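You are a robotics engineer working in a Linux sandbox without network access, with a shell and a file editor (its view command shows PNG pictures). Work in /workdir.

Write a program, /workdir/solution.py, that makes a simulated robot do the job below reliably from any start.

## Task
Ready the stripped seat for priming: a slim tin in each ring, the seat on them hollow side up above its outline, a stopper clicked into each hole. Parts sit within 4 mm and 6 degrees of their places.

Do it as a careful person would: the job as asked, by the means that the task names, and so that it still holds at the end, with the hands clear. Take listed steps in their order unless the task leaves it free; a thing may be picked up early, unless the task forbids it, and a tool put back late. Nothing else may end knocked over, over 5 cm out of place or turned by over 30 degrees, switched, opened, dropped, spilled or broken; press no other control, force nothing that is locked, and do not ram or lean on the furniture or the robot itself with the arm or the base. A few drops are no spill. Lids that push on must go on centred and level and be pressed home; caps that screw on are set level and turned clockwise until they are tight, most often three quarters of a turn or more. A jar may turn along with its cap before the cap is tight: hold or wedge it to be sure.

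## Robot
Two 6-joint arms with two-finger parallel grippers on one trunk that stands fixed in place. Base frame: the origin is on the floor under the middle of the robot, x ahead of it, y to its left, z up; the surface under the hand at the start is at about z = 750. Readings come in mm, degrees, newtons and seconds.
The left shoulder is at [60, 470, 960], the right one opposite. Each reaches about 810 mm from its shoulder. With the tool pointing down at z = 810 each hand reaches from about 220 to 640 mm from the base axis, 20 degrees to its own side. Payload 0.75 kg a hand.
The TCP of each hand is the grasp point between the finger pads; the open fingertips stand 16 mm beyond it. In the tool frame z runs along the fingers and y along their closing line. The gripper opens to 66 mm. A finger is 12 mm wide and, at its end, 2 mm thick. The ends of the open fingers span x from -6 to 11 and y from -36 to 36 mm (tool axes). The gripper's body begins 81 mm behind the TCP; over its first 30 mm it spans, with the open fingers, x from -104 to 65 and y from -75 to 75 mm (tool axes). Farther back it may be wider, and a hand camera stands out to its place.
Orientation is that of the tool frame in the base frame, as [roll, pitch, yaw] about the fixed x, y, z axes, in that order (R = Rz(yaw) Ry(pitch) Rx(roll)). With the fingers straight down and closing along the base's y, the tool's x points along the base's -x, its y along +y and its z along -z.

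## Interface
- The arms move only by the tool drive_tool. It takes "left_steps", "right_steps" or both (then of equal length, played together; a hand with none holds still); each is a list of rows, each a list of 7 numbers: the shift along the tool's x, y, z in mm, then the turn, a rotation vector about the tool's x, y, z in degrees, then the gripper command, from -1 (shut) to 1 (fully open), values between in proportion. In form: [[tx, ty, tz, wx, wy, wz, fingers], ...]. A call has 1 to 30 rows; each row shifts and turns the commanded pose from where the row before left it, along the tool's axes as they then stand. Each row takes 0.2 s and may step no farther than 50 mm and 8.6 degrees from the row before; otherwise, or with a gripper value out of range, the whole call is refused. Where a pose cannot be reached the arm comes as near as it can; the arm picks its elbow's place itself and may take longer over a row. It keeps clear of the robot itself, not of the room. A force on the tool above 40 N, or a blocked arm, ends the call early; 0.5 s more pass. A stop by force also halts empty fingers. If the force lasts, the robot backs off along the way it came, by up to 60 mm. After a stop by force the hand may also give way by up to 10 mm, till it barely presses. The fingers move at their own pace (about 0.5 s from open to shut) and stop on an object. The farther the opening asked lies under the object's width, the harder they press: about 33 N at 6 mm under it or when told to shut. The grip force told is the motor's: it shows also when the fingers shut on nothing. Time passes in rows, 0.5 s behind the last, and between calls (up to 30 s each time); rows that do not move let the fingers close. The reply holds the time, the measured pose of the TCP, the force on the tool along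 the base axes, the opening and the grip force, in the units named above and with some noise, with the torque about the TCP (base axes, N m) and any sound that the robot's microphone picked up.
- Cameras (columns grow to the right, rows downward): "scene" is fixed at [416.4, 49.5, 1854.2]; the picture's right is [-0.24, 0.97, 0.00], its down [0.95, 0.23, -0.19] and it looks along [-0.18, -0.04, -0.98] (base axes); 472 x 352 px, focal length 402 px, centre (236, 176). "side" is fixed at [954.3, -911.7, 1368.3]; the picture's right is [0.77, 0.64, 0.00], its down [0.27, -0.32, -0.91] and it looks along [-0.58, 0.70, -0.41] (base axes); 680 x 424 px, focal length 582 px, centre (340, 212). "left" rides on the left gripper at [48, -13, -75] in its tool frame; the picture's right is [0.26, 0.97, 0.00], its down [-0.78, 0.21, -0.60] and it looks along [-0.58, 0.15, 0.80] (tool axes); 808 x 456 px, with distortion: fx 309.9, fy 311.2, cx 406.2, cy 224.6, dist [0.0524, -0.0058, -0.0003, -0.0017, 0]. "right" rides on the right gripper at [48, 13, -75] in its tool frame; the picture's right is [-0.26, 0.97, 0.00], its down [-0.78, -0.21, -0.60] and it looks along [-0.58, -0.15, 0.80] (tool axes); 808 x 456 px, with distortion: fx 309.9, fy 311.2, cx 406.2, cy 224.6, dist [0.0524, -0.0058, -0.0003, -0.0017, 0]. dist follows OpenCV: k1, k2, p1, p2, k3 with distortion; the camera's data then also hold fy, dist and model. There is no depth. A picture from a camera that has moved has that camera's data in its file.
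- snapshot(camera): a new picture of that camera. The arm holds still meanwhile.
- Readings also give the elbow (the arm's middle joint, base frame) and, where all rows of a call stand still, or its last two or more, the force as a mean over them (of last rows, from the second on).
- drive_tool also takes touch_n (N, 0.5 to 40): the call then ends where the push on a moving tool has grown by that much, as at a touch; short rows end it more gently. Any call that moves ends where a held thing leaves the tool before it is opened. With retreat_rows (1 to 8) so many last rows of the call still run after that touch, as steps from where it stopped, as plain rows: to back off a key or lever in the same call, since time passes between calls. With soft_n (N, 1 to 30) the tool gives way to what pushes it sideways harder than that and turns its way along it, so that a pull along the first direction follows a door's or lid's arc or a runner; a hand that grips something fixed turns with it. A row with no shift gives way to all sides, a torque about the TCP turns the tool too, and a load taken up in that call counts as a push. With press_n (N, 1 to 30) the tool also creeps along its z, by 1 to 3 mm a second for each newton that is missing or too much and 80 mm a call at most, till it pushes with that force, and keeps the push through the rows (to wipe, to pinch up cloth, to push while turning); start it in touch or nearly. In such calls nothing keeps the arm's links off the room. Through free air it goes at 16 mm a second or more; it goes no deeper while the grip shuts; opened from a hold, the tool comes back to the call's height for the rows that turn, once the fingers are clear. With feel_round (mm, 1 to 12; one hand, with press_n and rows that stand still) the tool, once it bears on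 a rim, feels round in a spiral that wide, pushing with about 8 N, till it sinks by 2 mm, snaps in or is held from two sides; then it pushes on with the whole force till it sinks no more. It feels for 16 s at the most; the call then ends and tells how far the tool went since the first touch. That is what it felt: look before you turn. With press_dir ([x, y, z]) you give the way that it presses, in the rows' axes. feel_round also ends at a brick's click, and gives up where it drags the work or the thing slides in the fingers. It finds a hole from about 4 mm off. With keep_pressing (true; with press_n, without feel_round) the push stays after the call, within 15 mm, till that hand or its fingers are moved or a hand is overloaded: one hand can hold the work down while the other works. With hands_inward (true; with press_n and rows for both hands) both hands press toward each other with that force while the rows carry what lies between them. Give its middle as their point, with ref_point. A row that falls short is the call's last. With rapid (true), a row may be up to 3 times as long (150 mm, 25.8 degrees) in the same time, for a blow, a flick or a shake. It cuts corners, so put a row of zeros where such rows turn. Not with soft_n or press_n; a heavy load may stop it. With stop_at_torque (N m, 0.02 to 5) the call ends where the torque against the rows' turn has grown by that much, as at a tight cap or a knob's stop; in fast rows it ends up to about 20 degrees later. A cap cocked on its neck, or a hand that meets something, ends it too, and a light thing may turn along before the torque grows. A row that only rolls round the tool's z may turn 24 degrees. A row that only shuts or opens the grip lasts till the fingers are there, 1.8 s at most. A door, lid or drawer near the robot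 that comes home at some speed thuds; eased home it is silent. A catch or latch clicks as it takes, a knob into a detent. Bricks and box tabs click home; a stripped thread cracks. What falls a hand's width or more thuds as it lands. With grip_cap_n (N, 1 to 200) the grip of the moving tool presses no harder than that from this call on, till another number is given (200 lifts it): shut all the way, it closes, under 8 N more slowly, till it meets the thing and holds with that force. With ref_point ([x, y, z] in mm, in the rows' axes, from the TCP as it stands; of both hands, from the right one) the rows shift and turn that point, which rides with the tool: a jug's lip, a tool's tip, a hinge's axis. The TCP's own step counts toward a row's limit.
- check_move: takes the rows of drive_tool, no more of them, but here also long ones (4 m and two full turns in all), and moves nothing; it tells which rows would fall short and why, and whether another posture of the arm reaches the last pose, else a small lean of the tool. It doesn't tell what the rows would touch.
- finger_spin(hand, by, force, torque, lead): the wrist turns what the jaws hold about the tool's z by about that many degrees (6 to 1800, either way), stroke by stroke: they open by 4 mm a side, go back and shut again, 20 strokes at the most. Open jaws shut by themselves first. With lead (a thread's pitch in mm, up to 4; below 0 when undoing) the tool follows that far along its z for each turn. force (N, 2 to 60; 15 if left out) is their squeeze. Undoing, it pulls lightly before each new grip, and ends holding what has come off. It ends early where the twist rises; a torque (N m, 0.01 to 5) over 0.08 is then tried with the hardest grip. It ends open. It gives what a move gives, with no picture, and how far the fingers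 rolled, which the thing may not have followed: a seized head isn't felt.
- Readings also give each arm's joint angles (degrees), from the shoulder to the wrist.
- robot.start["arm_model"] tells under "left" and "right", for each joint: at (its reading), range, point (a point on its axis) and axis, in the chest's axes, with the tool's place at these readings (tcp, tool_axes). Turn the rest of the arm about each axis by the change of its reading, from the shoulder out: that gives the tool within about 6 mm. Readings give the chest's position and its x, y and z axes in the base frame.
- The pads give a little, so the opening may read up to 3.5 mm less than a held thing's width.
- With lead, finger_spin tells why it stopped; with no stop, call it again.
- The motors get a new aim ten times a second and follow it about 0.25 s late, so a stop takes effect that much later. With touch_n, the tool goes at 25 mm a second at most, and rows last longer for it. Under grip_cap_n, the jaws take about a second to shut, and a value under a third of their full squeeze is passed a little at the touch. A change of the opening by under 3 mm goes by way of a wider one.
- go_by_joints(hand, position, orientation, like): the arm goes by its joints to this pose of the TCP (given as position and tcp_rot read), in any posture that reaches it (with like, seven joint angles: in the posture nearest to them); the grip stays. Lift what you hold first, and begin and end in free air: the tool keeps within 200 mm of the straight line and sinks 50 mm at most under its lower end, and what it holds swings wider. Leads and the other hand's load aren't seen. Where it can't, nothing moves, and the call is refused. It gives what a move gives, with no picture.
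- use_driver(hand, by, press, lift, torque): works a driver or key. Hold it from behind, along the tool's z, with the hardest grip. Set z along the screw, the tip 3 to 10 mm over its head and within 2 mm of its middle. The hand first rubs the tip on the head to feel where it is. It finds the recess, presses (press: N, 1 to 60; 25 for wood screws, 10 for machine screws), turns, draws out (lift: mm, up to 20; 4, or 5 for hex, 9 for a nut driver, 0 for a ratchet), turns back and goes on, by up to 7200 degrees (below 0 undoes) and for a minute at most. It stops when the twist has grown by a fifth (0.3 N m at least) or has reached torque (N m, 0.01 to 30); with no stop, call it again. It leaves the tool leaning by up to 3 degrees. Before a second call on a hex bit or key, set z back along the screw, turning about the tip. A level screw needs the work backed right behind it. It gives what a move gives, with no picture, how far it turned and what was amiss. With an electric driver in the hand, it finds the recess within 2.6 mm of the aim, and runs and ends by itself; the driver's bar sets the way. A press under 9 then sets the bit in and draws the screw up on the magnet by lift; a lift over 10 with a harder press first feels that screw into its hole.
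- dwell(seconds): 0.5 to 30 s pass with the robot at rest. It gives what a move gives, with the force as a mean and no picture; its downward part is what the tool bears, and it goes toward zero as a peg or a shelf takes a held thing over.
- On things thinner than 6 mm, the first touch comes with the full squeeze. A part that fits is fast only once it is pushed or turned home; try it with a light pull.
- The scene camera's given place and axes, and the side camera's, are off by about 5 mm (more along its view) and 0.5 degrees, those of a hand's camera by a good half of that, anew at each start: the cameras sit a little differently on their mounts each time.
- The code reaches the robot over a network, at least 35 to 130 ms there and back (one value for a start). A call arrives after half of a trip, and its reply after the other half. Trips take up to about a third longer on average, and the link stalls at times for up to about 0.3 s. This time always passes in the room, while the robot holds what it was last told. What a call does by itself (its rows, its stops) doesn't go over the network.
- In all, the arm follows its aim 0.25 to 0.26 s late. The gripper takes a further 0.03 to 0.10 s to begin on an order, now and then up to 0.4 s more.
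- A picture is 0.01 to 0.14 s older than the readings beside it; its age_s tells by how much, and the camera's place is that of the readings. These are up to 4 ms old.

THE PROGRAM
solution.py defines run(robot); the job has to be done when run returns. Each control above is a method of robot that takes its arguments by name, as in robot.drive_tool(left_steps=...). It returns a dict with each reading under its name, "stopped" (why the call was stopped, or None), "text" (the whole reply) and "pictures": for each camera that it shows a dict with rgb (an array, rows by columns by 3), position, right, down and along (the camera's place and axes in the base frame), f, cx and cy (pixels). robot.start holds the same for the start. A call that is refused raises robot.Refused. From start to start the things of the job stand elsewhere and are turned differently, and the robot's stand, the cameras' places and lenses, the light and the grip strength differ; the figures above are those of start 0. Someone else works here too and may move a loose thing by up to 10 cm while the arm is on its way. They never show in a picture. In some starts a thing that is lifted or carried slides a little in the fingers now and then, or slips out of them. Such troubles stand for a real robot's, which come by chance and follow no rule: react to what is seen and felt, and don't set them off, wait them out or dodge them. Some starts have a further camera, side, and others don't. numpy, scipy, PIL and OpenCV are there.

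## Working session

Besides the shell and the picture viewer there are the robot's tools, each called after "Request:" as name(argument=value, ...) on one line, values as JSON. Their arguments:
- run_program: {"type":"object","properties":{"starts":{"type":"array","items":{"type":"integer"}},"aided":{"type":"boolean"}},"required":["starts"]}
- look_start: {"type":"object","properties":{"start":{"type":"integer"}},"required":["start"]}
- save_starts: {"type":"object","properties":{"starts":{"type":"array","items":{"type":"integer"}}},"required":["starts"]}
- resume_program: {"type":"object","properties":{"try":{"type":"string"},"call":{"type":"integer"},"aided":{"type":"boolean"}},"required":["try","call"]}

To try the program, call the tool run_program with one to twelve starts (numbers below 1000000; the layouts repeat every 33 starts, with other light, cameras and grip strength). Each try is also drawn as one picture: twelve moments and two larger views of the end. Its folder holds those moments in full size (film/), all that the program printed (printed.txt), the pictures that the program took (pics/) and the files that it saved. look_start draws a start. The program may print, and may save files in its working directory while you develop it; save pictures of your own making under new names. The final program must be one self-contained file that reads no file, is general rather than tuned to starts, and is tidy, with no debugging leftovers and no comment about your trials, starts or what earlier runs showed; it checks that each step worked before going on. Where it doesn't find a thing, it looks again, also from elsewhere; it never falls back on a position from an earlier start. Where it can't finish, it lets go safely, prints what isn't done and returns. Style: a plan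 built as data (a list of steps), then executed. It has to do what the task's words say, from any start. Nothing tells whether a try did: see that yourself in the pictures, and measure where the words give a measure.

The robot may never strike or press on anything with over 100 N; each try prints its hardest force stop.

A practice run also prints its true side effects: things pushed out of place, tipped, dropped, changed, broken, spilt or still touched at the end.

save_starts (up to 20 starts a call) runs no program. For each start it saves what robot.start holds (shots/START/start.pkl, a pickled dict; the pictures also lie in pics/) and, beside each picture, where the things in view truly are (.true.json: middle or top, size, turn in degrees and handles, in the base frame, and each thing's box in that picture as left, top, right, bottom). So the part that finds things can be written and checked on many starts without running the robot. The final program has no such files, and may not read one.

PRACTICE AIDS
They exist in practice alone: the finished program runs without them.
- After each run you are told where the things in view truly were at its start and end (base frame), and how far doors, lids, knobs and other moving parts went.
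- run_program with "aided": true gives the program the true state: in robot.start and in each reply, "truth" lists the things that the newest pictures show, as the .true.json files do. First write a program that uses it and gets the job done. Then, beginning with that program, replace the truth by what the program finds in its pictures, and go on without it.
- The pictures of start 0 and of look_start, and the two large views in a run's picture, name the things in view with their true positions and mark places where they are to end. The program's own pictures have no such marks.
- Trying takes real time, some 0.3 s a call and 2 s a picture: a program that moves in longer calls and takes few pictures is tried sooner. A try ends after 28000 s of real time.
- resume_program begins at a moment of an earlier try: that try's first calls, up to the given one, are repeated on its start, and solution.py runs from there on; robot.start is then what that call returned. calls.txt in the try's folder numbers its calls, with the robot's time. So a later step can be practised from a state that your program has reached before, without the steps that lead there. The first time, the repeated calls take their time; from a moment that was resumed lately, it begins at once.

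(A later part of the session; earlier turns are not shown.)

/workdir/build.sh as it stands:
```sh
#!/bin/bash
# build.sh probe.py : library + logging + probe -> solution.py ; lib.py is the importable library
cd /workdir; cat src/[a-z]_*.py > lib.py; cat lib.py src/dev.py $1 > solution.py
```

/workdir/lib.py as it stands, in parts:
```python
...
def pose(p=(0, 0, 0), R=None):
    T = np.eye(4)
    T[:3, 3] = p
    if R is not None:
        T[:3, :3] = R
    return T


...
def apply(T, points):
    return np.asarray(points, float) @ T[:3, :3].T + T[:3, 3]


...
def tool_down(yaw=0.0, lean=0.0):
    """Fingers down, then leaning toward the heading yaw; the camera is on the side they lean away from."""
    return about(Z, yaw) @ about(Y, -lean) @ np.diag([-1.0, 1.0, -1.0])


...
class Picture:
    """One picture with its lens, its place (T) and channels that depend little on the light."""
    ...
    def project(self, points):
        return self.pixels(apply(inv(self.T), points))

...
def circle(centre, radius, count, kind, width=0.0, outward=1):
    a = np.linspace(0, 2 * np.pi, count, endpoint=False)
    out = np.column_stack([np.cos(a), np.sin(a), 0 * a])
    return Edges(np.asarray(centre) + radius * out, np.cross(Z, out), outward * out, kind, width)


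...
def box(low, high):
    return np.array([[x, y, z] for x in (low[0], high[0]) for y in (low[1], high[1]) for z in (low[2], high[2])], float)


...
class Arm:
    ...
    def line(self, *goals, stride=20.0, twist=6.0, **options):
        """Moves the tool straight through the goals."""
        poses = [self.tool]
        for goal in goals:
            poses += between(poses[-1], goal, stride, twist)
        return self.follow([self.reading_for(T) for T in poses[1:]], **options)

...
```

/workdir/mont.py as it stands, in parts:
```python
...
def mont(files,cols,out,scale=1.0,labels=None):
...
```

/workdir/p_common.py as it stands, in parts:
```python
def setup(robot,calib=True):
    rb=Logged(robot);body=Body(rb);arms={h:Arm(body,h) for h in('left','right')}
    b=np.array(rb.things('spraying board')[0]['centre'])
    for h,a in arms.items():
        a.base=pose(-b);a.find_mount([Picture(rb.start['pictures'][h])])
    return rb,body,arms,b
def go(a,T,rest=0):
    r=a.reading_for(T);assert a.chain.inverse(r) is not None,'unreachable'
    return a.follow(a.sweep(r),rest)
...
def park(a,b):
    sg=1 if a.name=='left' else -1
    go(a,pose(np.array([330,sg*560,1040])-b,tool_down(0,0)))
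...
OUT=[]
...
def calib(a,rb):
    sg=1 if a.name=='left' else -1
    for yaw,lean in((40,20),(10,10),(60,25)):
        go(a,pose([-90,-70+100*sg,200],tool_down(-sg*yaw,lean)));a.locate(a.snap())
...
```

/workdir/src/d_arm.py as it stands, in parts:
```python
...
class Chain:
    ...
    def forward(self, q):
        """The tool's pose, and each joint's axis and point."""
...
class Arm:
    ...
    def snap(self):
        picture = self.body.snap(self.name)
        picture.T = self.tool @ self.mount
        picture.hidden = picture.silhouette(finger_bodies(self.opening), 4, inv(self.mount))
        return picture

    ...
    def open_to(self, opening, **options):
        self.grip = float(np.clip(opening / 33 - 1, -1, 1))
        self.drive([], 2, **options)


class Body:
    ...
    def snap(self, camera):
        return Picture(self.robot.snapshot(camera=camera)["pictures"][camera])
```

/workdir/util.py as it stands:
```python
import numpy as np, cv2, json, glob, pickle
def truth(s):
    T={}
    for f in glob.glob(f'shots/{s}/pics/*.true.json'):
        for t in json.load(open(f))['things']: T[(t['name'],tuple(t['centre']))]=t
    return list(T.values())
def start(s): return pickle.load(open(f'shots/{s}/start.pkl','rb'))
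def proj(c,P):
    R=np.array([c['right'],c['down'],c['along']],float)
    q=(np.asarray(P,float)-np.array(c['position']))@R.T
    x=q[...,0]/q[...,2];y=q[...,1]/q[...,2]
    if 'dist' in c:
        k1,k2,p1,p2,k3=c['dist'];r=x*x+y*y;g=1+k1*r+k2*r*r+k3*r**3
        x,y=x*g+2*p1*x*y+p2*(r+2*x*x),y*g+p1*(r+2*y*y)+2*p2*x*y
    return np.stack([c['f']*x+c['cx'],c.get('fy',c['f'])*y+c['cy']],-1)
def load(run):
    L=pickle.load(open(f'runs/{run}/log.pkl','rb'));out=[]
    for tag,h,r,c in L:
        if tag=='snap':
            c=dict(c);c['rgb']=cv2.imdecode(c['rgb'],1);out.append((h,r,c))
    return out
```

```bash
cd /workdir && cat > sh.py <<'E'
import sys
from util import *; from mont import mont
run=sys.argv[1];P=load(run)
if len(sys.argv)==2:
    for i,(h,r,c) in enumerate(P): print(i,h,r['tag'],r['n'],end=' | ')
else:
    idx=eval(sys.argv[2]);sc=float(sys.argv[3]) if len(sys.argv)>3 else 0.7;cols=int(sys.argv[4]) if len(sys.argv)>4 else 2
    mont([np.ascontiguousarray(P[i][2]['rgb'][...,::-1]) for i in idx],cols,'v/a.png',sc,[f"{i} {P[i][0]} {P[i][1]['tag']}" for i in idx])
E
python sh.py 010_start0; python sh.py 010_start0 "[4,5,6,7,19,20,22,23]" 0.85
```

```text
0 right  3 | 1 right  5 | 2 right  7 | 3 right tin pre 9 | 4 right tin pre 13 | 5 right tin held 23 | 6 right tin held 31 | 7 right tin held 33 | 8 right tin set 36 | 9 right tin pre 38 | 10 right tin pre 42 | 11 right tin held 49 | 12 right tin held 56 | 13 right tin held 58 | 14 right tin set 61 | 15 left tin set 64 | 16 left tin set 66 | 17 left tin set 68 | 18 left seat pre 70 | 19 left seat pre 76 | 20 left seat pre 81 | 21 left seat pre 83 | 22 left seat held 85 | 23 left seat held 87 | 24 left seat held 89 | 25 scene seat held 90 | 26 side seat held 91 | 
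```

View /workdir/v/a.png

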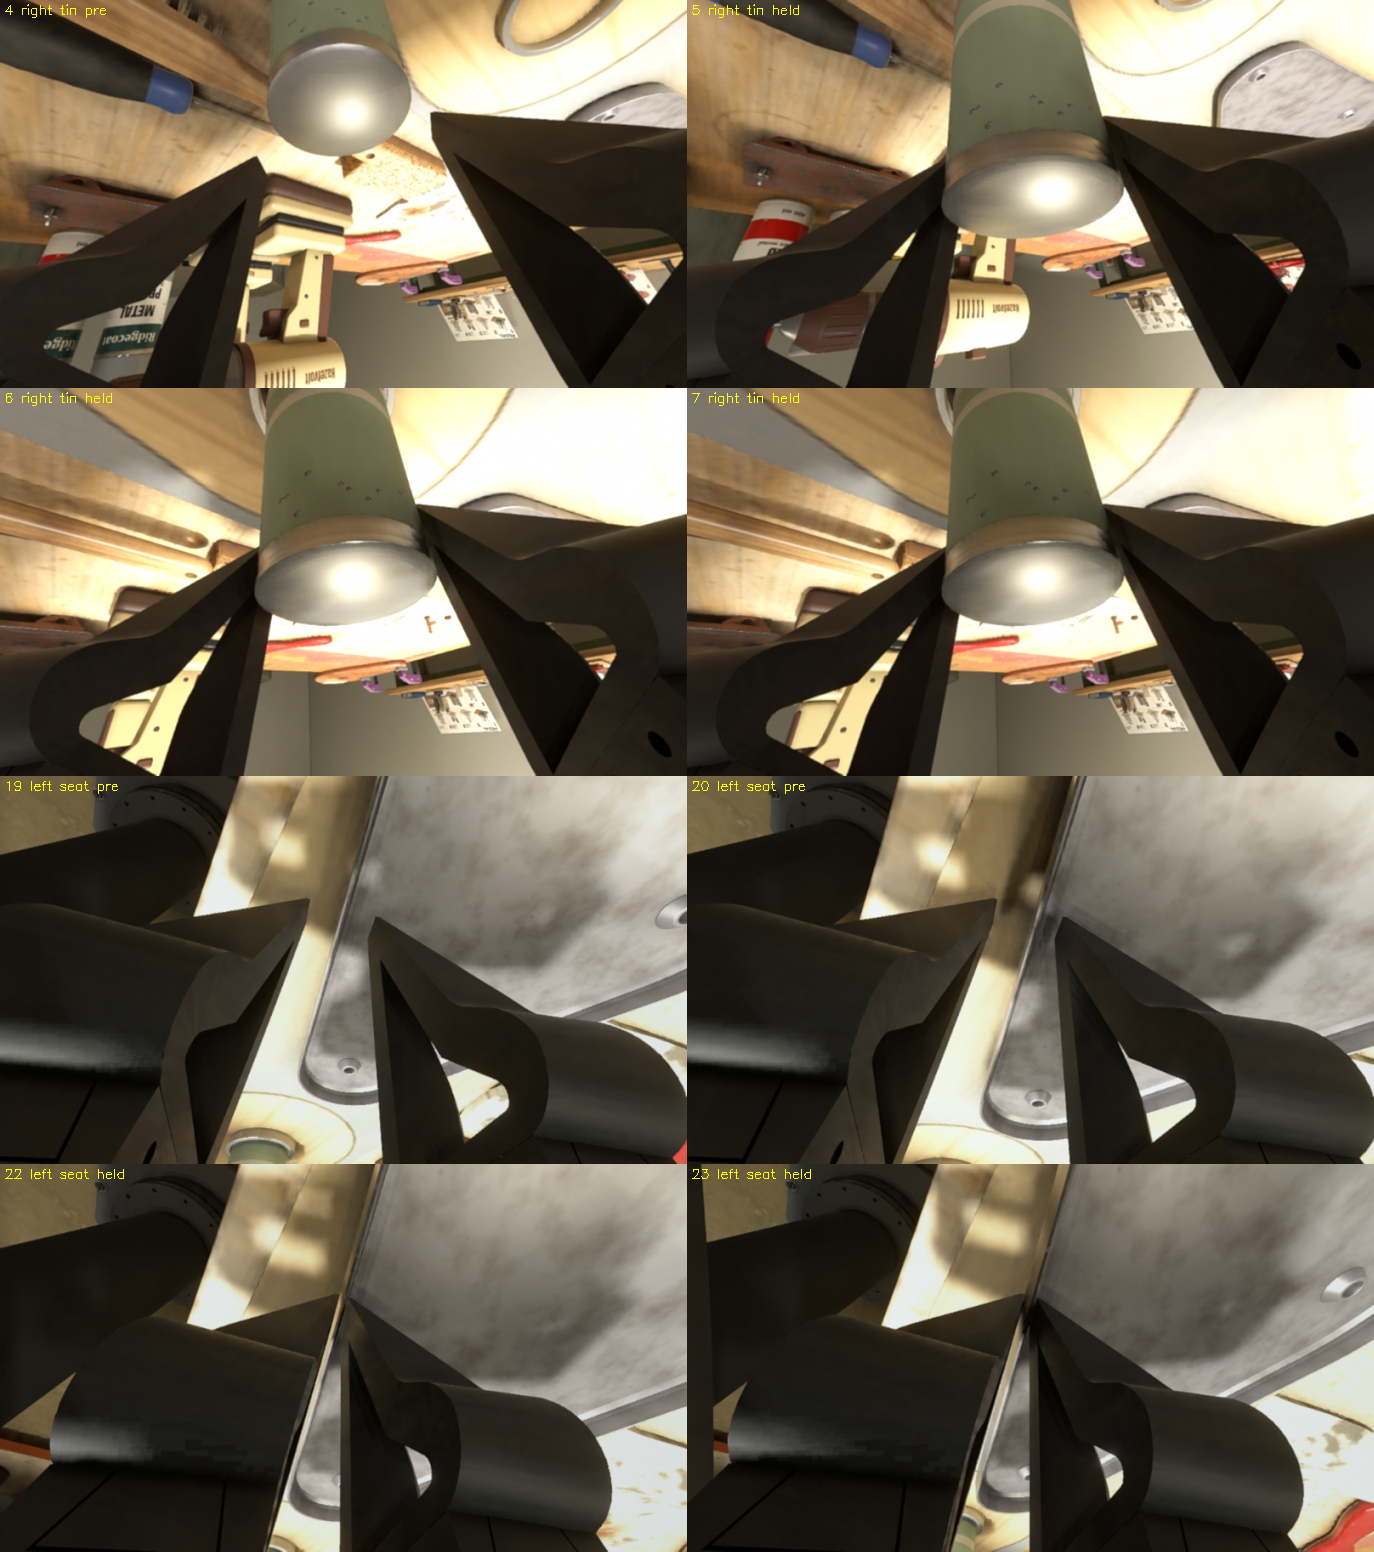

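```bash
cd /workdir
python - <<'E'
from util import *
import collections
C=collections.defaultdict(list)
for s in range(33):
    T=truth(s);b=[t for t in T if t['name']=='spraying board'][0]['centre'];se=[t for t in T if t['name']=='stripped seat'][0]
    C[tuple(b[:2])].append((s,int(se['centre'][0]-b[0]),int(se['centre'][1]-b[1]),int(se['yaw'])))
for k in sorted(C):print(k,C[k])
E
cat > p4.py <<'E'
def main(robot):
    rb,body,arms,b=setup(robot);L,R=arms['left'],arms['right']
    park(L,b);calib(R,rb);park(R,b);calib(L,rb);park(L,b)
    P=np.array([330,-60,960])-b
    for yaw,g in((0,66),(45,66),(90,66),(135,66),(180,66),(-90,66),(0,0)):
        go(R,pose(P,tool_down(yaw,0)));R.open_to(g)
        c=P+[0,0,110];R0=tool_down(-70,52);d=R0@np.array([-0.58,0.15,0.8])
        go(L,pose(c-d*330-R0@L.mount[:3,3],R0));rb.tag=f'{yaw} {g}';p=L.snap();OUT.append((p.T,R.tool,R.opening))
        if yaw in(0,90):body.snap('side')
E
cat p_common.py p4.py > p.py; ./build.sh p.py; python -c "import solution"
```

```text
(372.0, 20.0) [(12, -35, 283, -100), (29, -38, 304, 96)]
(372.0, 70.0) [(30, -31, 324, -101)]
(372.0, 120.0) [(0, 0, 257, -90), (15, 0, 258, -90)]
(422.0, 20.0) [(2, 0, 257, -90), (5, -23, 229, 78), (10, 1, 280, 91), (17, 0, 257, -90), (19, -24, 212, 82), (27, 0, 258, -90)]
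(422.0, 70.0) [(3, 0, 257, -90), (11, 0, 257, -90), (16, 0, 258, -90), (18, 0, 258, -90)]
(472.0, -30.0) [(6, 0, 257, -90)]
(472.0, 70.0) [(1, -30, 239, -106), (14, 0, 257, -90), (23, -25, 324, -87)]
(472.0, 120.0) [(7, 0, 258, -90), (28, 0, 258, -90), (31, -17, 265, -95), (32, -17, 260, -90)]
(522.0, -30.0) [(4, 0, 257, -90), (20, -45, 286, 101)]
(522.0, 20.0) [(21, 0, 258, -90)]
(522.0, 70.0) [(13, -43, 187, 109), (22, -28, 306, 95), (26, 0, 257, -90)]
(522.0, 120.0) [(9, 0, 258, -90)]
(572.0, -30.0) [(25, -2, 337, -90)]
(572.0, 70.0) [(8, -4, 358, 94), (24, 0, 257, -90)]
```

Request:
run_program(starts=[3], aided=true)

```text
start 3: the program ran to its end; ended at 69 s after 47 calls; force stops 0; side effects: none; picture: runs/011_start3/film.png
truly, at the start (base frame, mm): stripped seat middle [422.0, 327.0, 767.0], turned -90.0 degrees; slim tin middle [468.0, -134.0, 805.0], turned -117.0 degrees; slim tin middle [416.0, -329.0, 805.0], turned -136.0 degrees; masking stopper middle [347.0, -382.0, 763.0], turned 57.0 degrees; masking stopper middle [304.0, -64.0, 763.0], turned -131.0 degrees; masking stopper middle [483.0, -197.0, 772.0], turned 118.0 degrees; spraying board middle [422.0, 70.0, 759.0], turned -90.0 degrees; wire brush middle [572.0, -95.0, 770.0], turned -90.0 degrees; sanding block middle [595.0, 100.0, 765.0], turned -86.0 degrees; cordless drill gear slider middle [730.0, 42.0, 988.0], slid to 0.0 (shut 0.0, open 14.0); cordless drill wire brush middle [730.0, -113.0, 952.0], turned to 0.0 degrees (shut 0.0, open 360.0); cotton rag middle [626.0, 267.0, 756.0], its own corners [[670.0, 307.0, 753.0], [721.0, 207.0, 753.0], [568.0, 169.0, 753.0], [535.0, 333.0, 753.0]], 94% lying open
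truly, at the end (base frame, mm): stripped seat middle [422.0, 327.0, 767.0], turned -90.0 degrees; slim tin middle [468.0, -134.0, 805.0], turned -117.0 degrees; slim tin middle [416.0, -329.0, 805.0], turned -136.0 degrees; masking stopper middle [347.0, -382.0, 763.0], turned 57.0 degrees; masking stopper middle [304.0, -64.0, 763.0], turned -131.0 degrees; masking stopper middle [483.0, -197.0, 772.0], turned 118.0 degrees; spraying board middle [422.0, 70.0, 759.0], turned -90.0 degrees; wire brush middle [572.0, -95.0, 770.0], turned -90.0 degrees; flat screwdriver middle [625.0, -100.0, 765.0], turned 92.0 degrees; sanding block middle [595.0, 100.0, 765.0], turned -86.0 degrees; cordless drill wire brush middle [730.0, -113.0, 952.0], turned to 0.0 degrees (shut 0.0, open 360.0); cordless drill trigger middle [730.0, 27.0, 904.0], slid to -0.0 (shut 0.0, open 9.0); cordless drill gear slider middle [730.0, 42.0, 988.0], slid to 0.0 (shut 0.0, open 14.0); cordless drill middle [730.0, 32.0, 896.0], turned -90.0 degrees; hub cap middle [625.0, -300.0, 782.0], turned -70.0 degrees; cordless drill reversing slider middle [733.0, 51.0, 908.0], slid to 0.0 (shut 0.0, open 6.0)
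truly, parts that move: cordless drill gear slider slides from 0 (shut) to 14 (open) mm: 0 at the start, 0 to 0 on the way, 0 at the end; cordless drill wire brush turns from 0 (shut) to 360 (open) degrees: 0 at the start, 0 to 0 on the way, 0 at the end; cordless drill trigger slides from 0 (shut) to 9 (open) mm: -0 at the start, -0 to -0 on the way, -0 at the end; cordless drill reversing slider slides from 0 (shut) to 6 (open) mm: 0 at the start, 0 to 0 on the way, 0 at the end
```

```bash
cd /workdir && cat > hv.py <<'E'
from lib import *
from util import *; from mont import mont
P=load('011_start3');O=pickle.load(open('runs/011_start3/log.pkl','rb'))[-1][2]
P=[p for p in P if p[0]=='left'][3:]
ims=[]
for (h,r,c),(T,tool,op) in zip(P,O):
    p=Picture(c);p.T=T
    im=(255*(c['rgb'][...,::-1]/255.)**0.55).astype(np.uint8).copy()
    im=cv2.resize(im,None,fx=2,fy=2,interpolation=cv2.INTER_CUBIC)
    def pt(q,col):
        u=p.project(apply(tool,q))*2+0.5;cv2.circle(im,tuple(np.rint(u).astype(int)),3,col,-1)
    pt([0,0,0],(0,0,255));pt([48,13,-75],(0,255,0))
    B=box([-104,-75,-111],[65,75,-81])
    for i in range(8):
        for j in range(i):
            if bin(i^j).count('1')==1:
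                u=p.project(apply(tool,np.linspace(B[i],B[j],5)))*2
                cv2.polylines(im,[np.rint(u).astype(np.int32)],False,(255,200,0),1)
    ims.append(im[::-1,::-1][130:720,480:1130])
mont(ims[:6],3,'v/a.png',0.85,[p[1]['tag'] for p in P])
E
python hv.py
```

```text
(no output)
```

View /workdir/v/a.png

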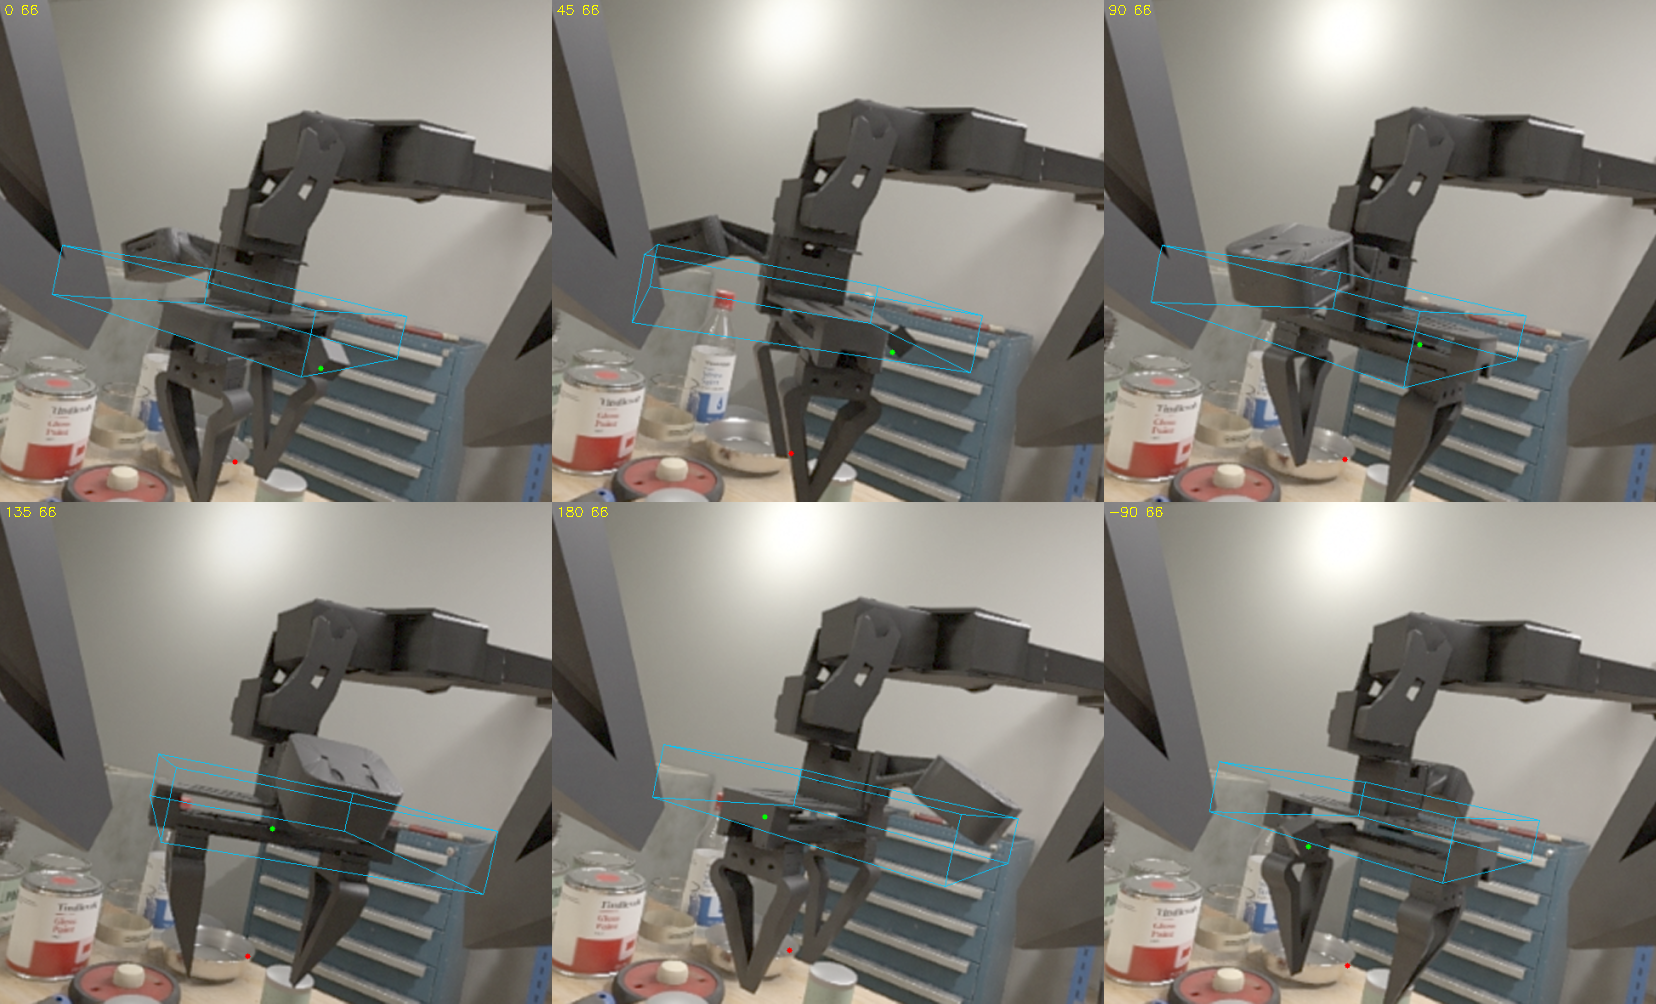

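```bash
cd /workdir && python - <<'E'
from lib import *
from util import *; from mont import mont
s=start(12) if 'side' in start(12)['pictures'] else start(0)
ims=[]
for s in(start(0),):
  for cam in('side','scene'):
    p=Picture(s['pictures'][cam]);im=(255*(p.rgb[...,::-1]/255.)**0.6).astype(np.uint8).copy();k=2 if cam=='scene' else 1.4
    im=cv2.resize(im,None,fx=k,fy=k,interpolation=cv2.INTER_CUBIC)
    for z,col in((840,(0,0,255)),):
        for x in(100,150,200):
            u=p.project(np.array([[x,-600,z],[x,600,z]]))*k;cv2.line(im,*map(tuple,u.astype(int)),col,1)
    for z in(800,840,880,920,960):
        u=p.project(np.array([60,-470,z]))*k;cv2.circle(im,tuple(u.astype(int)),2,(0,255,255),-1)
    ims.append(im)
mont(ims,2,'v/a.png',0.85)
E
```

```text
(no output)
```

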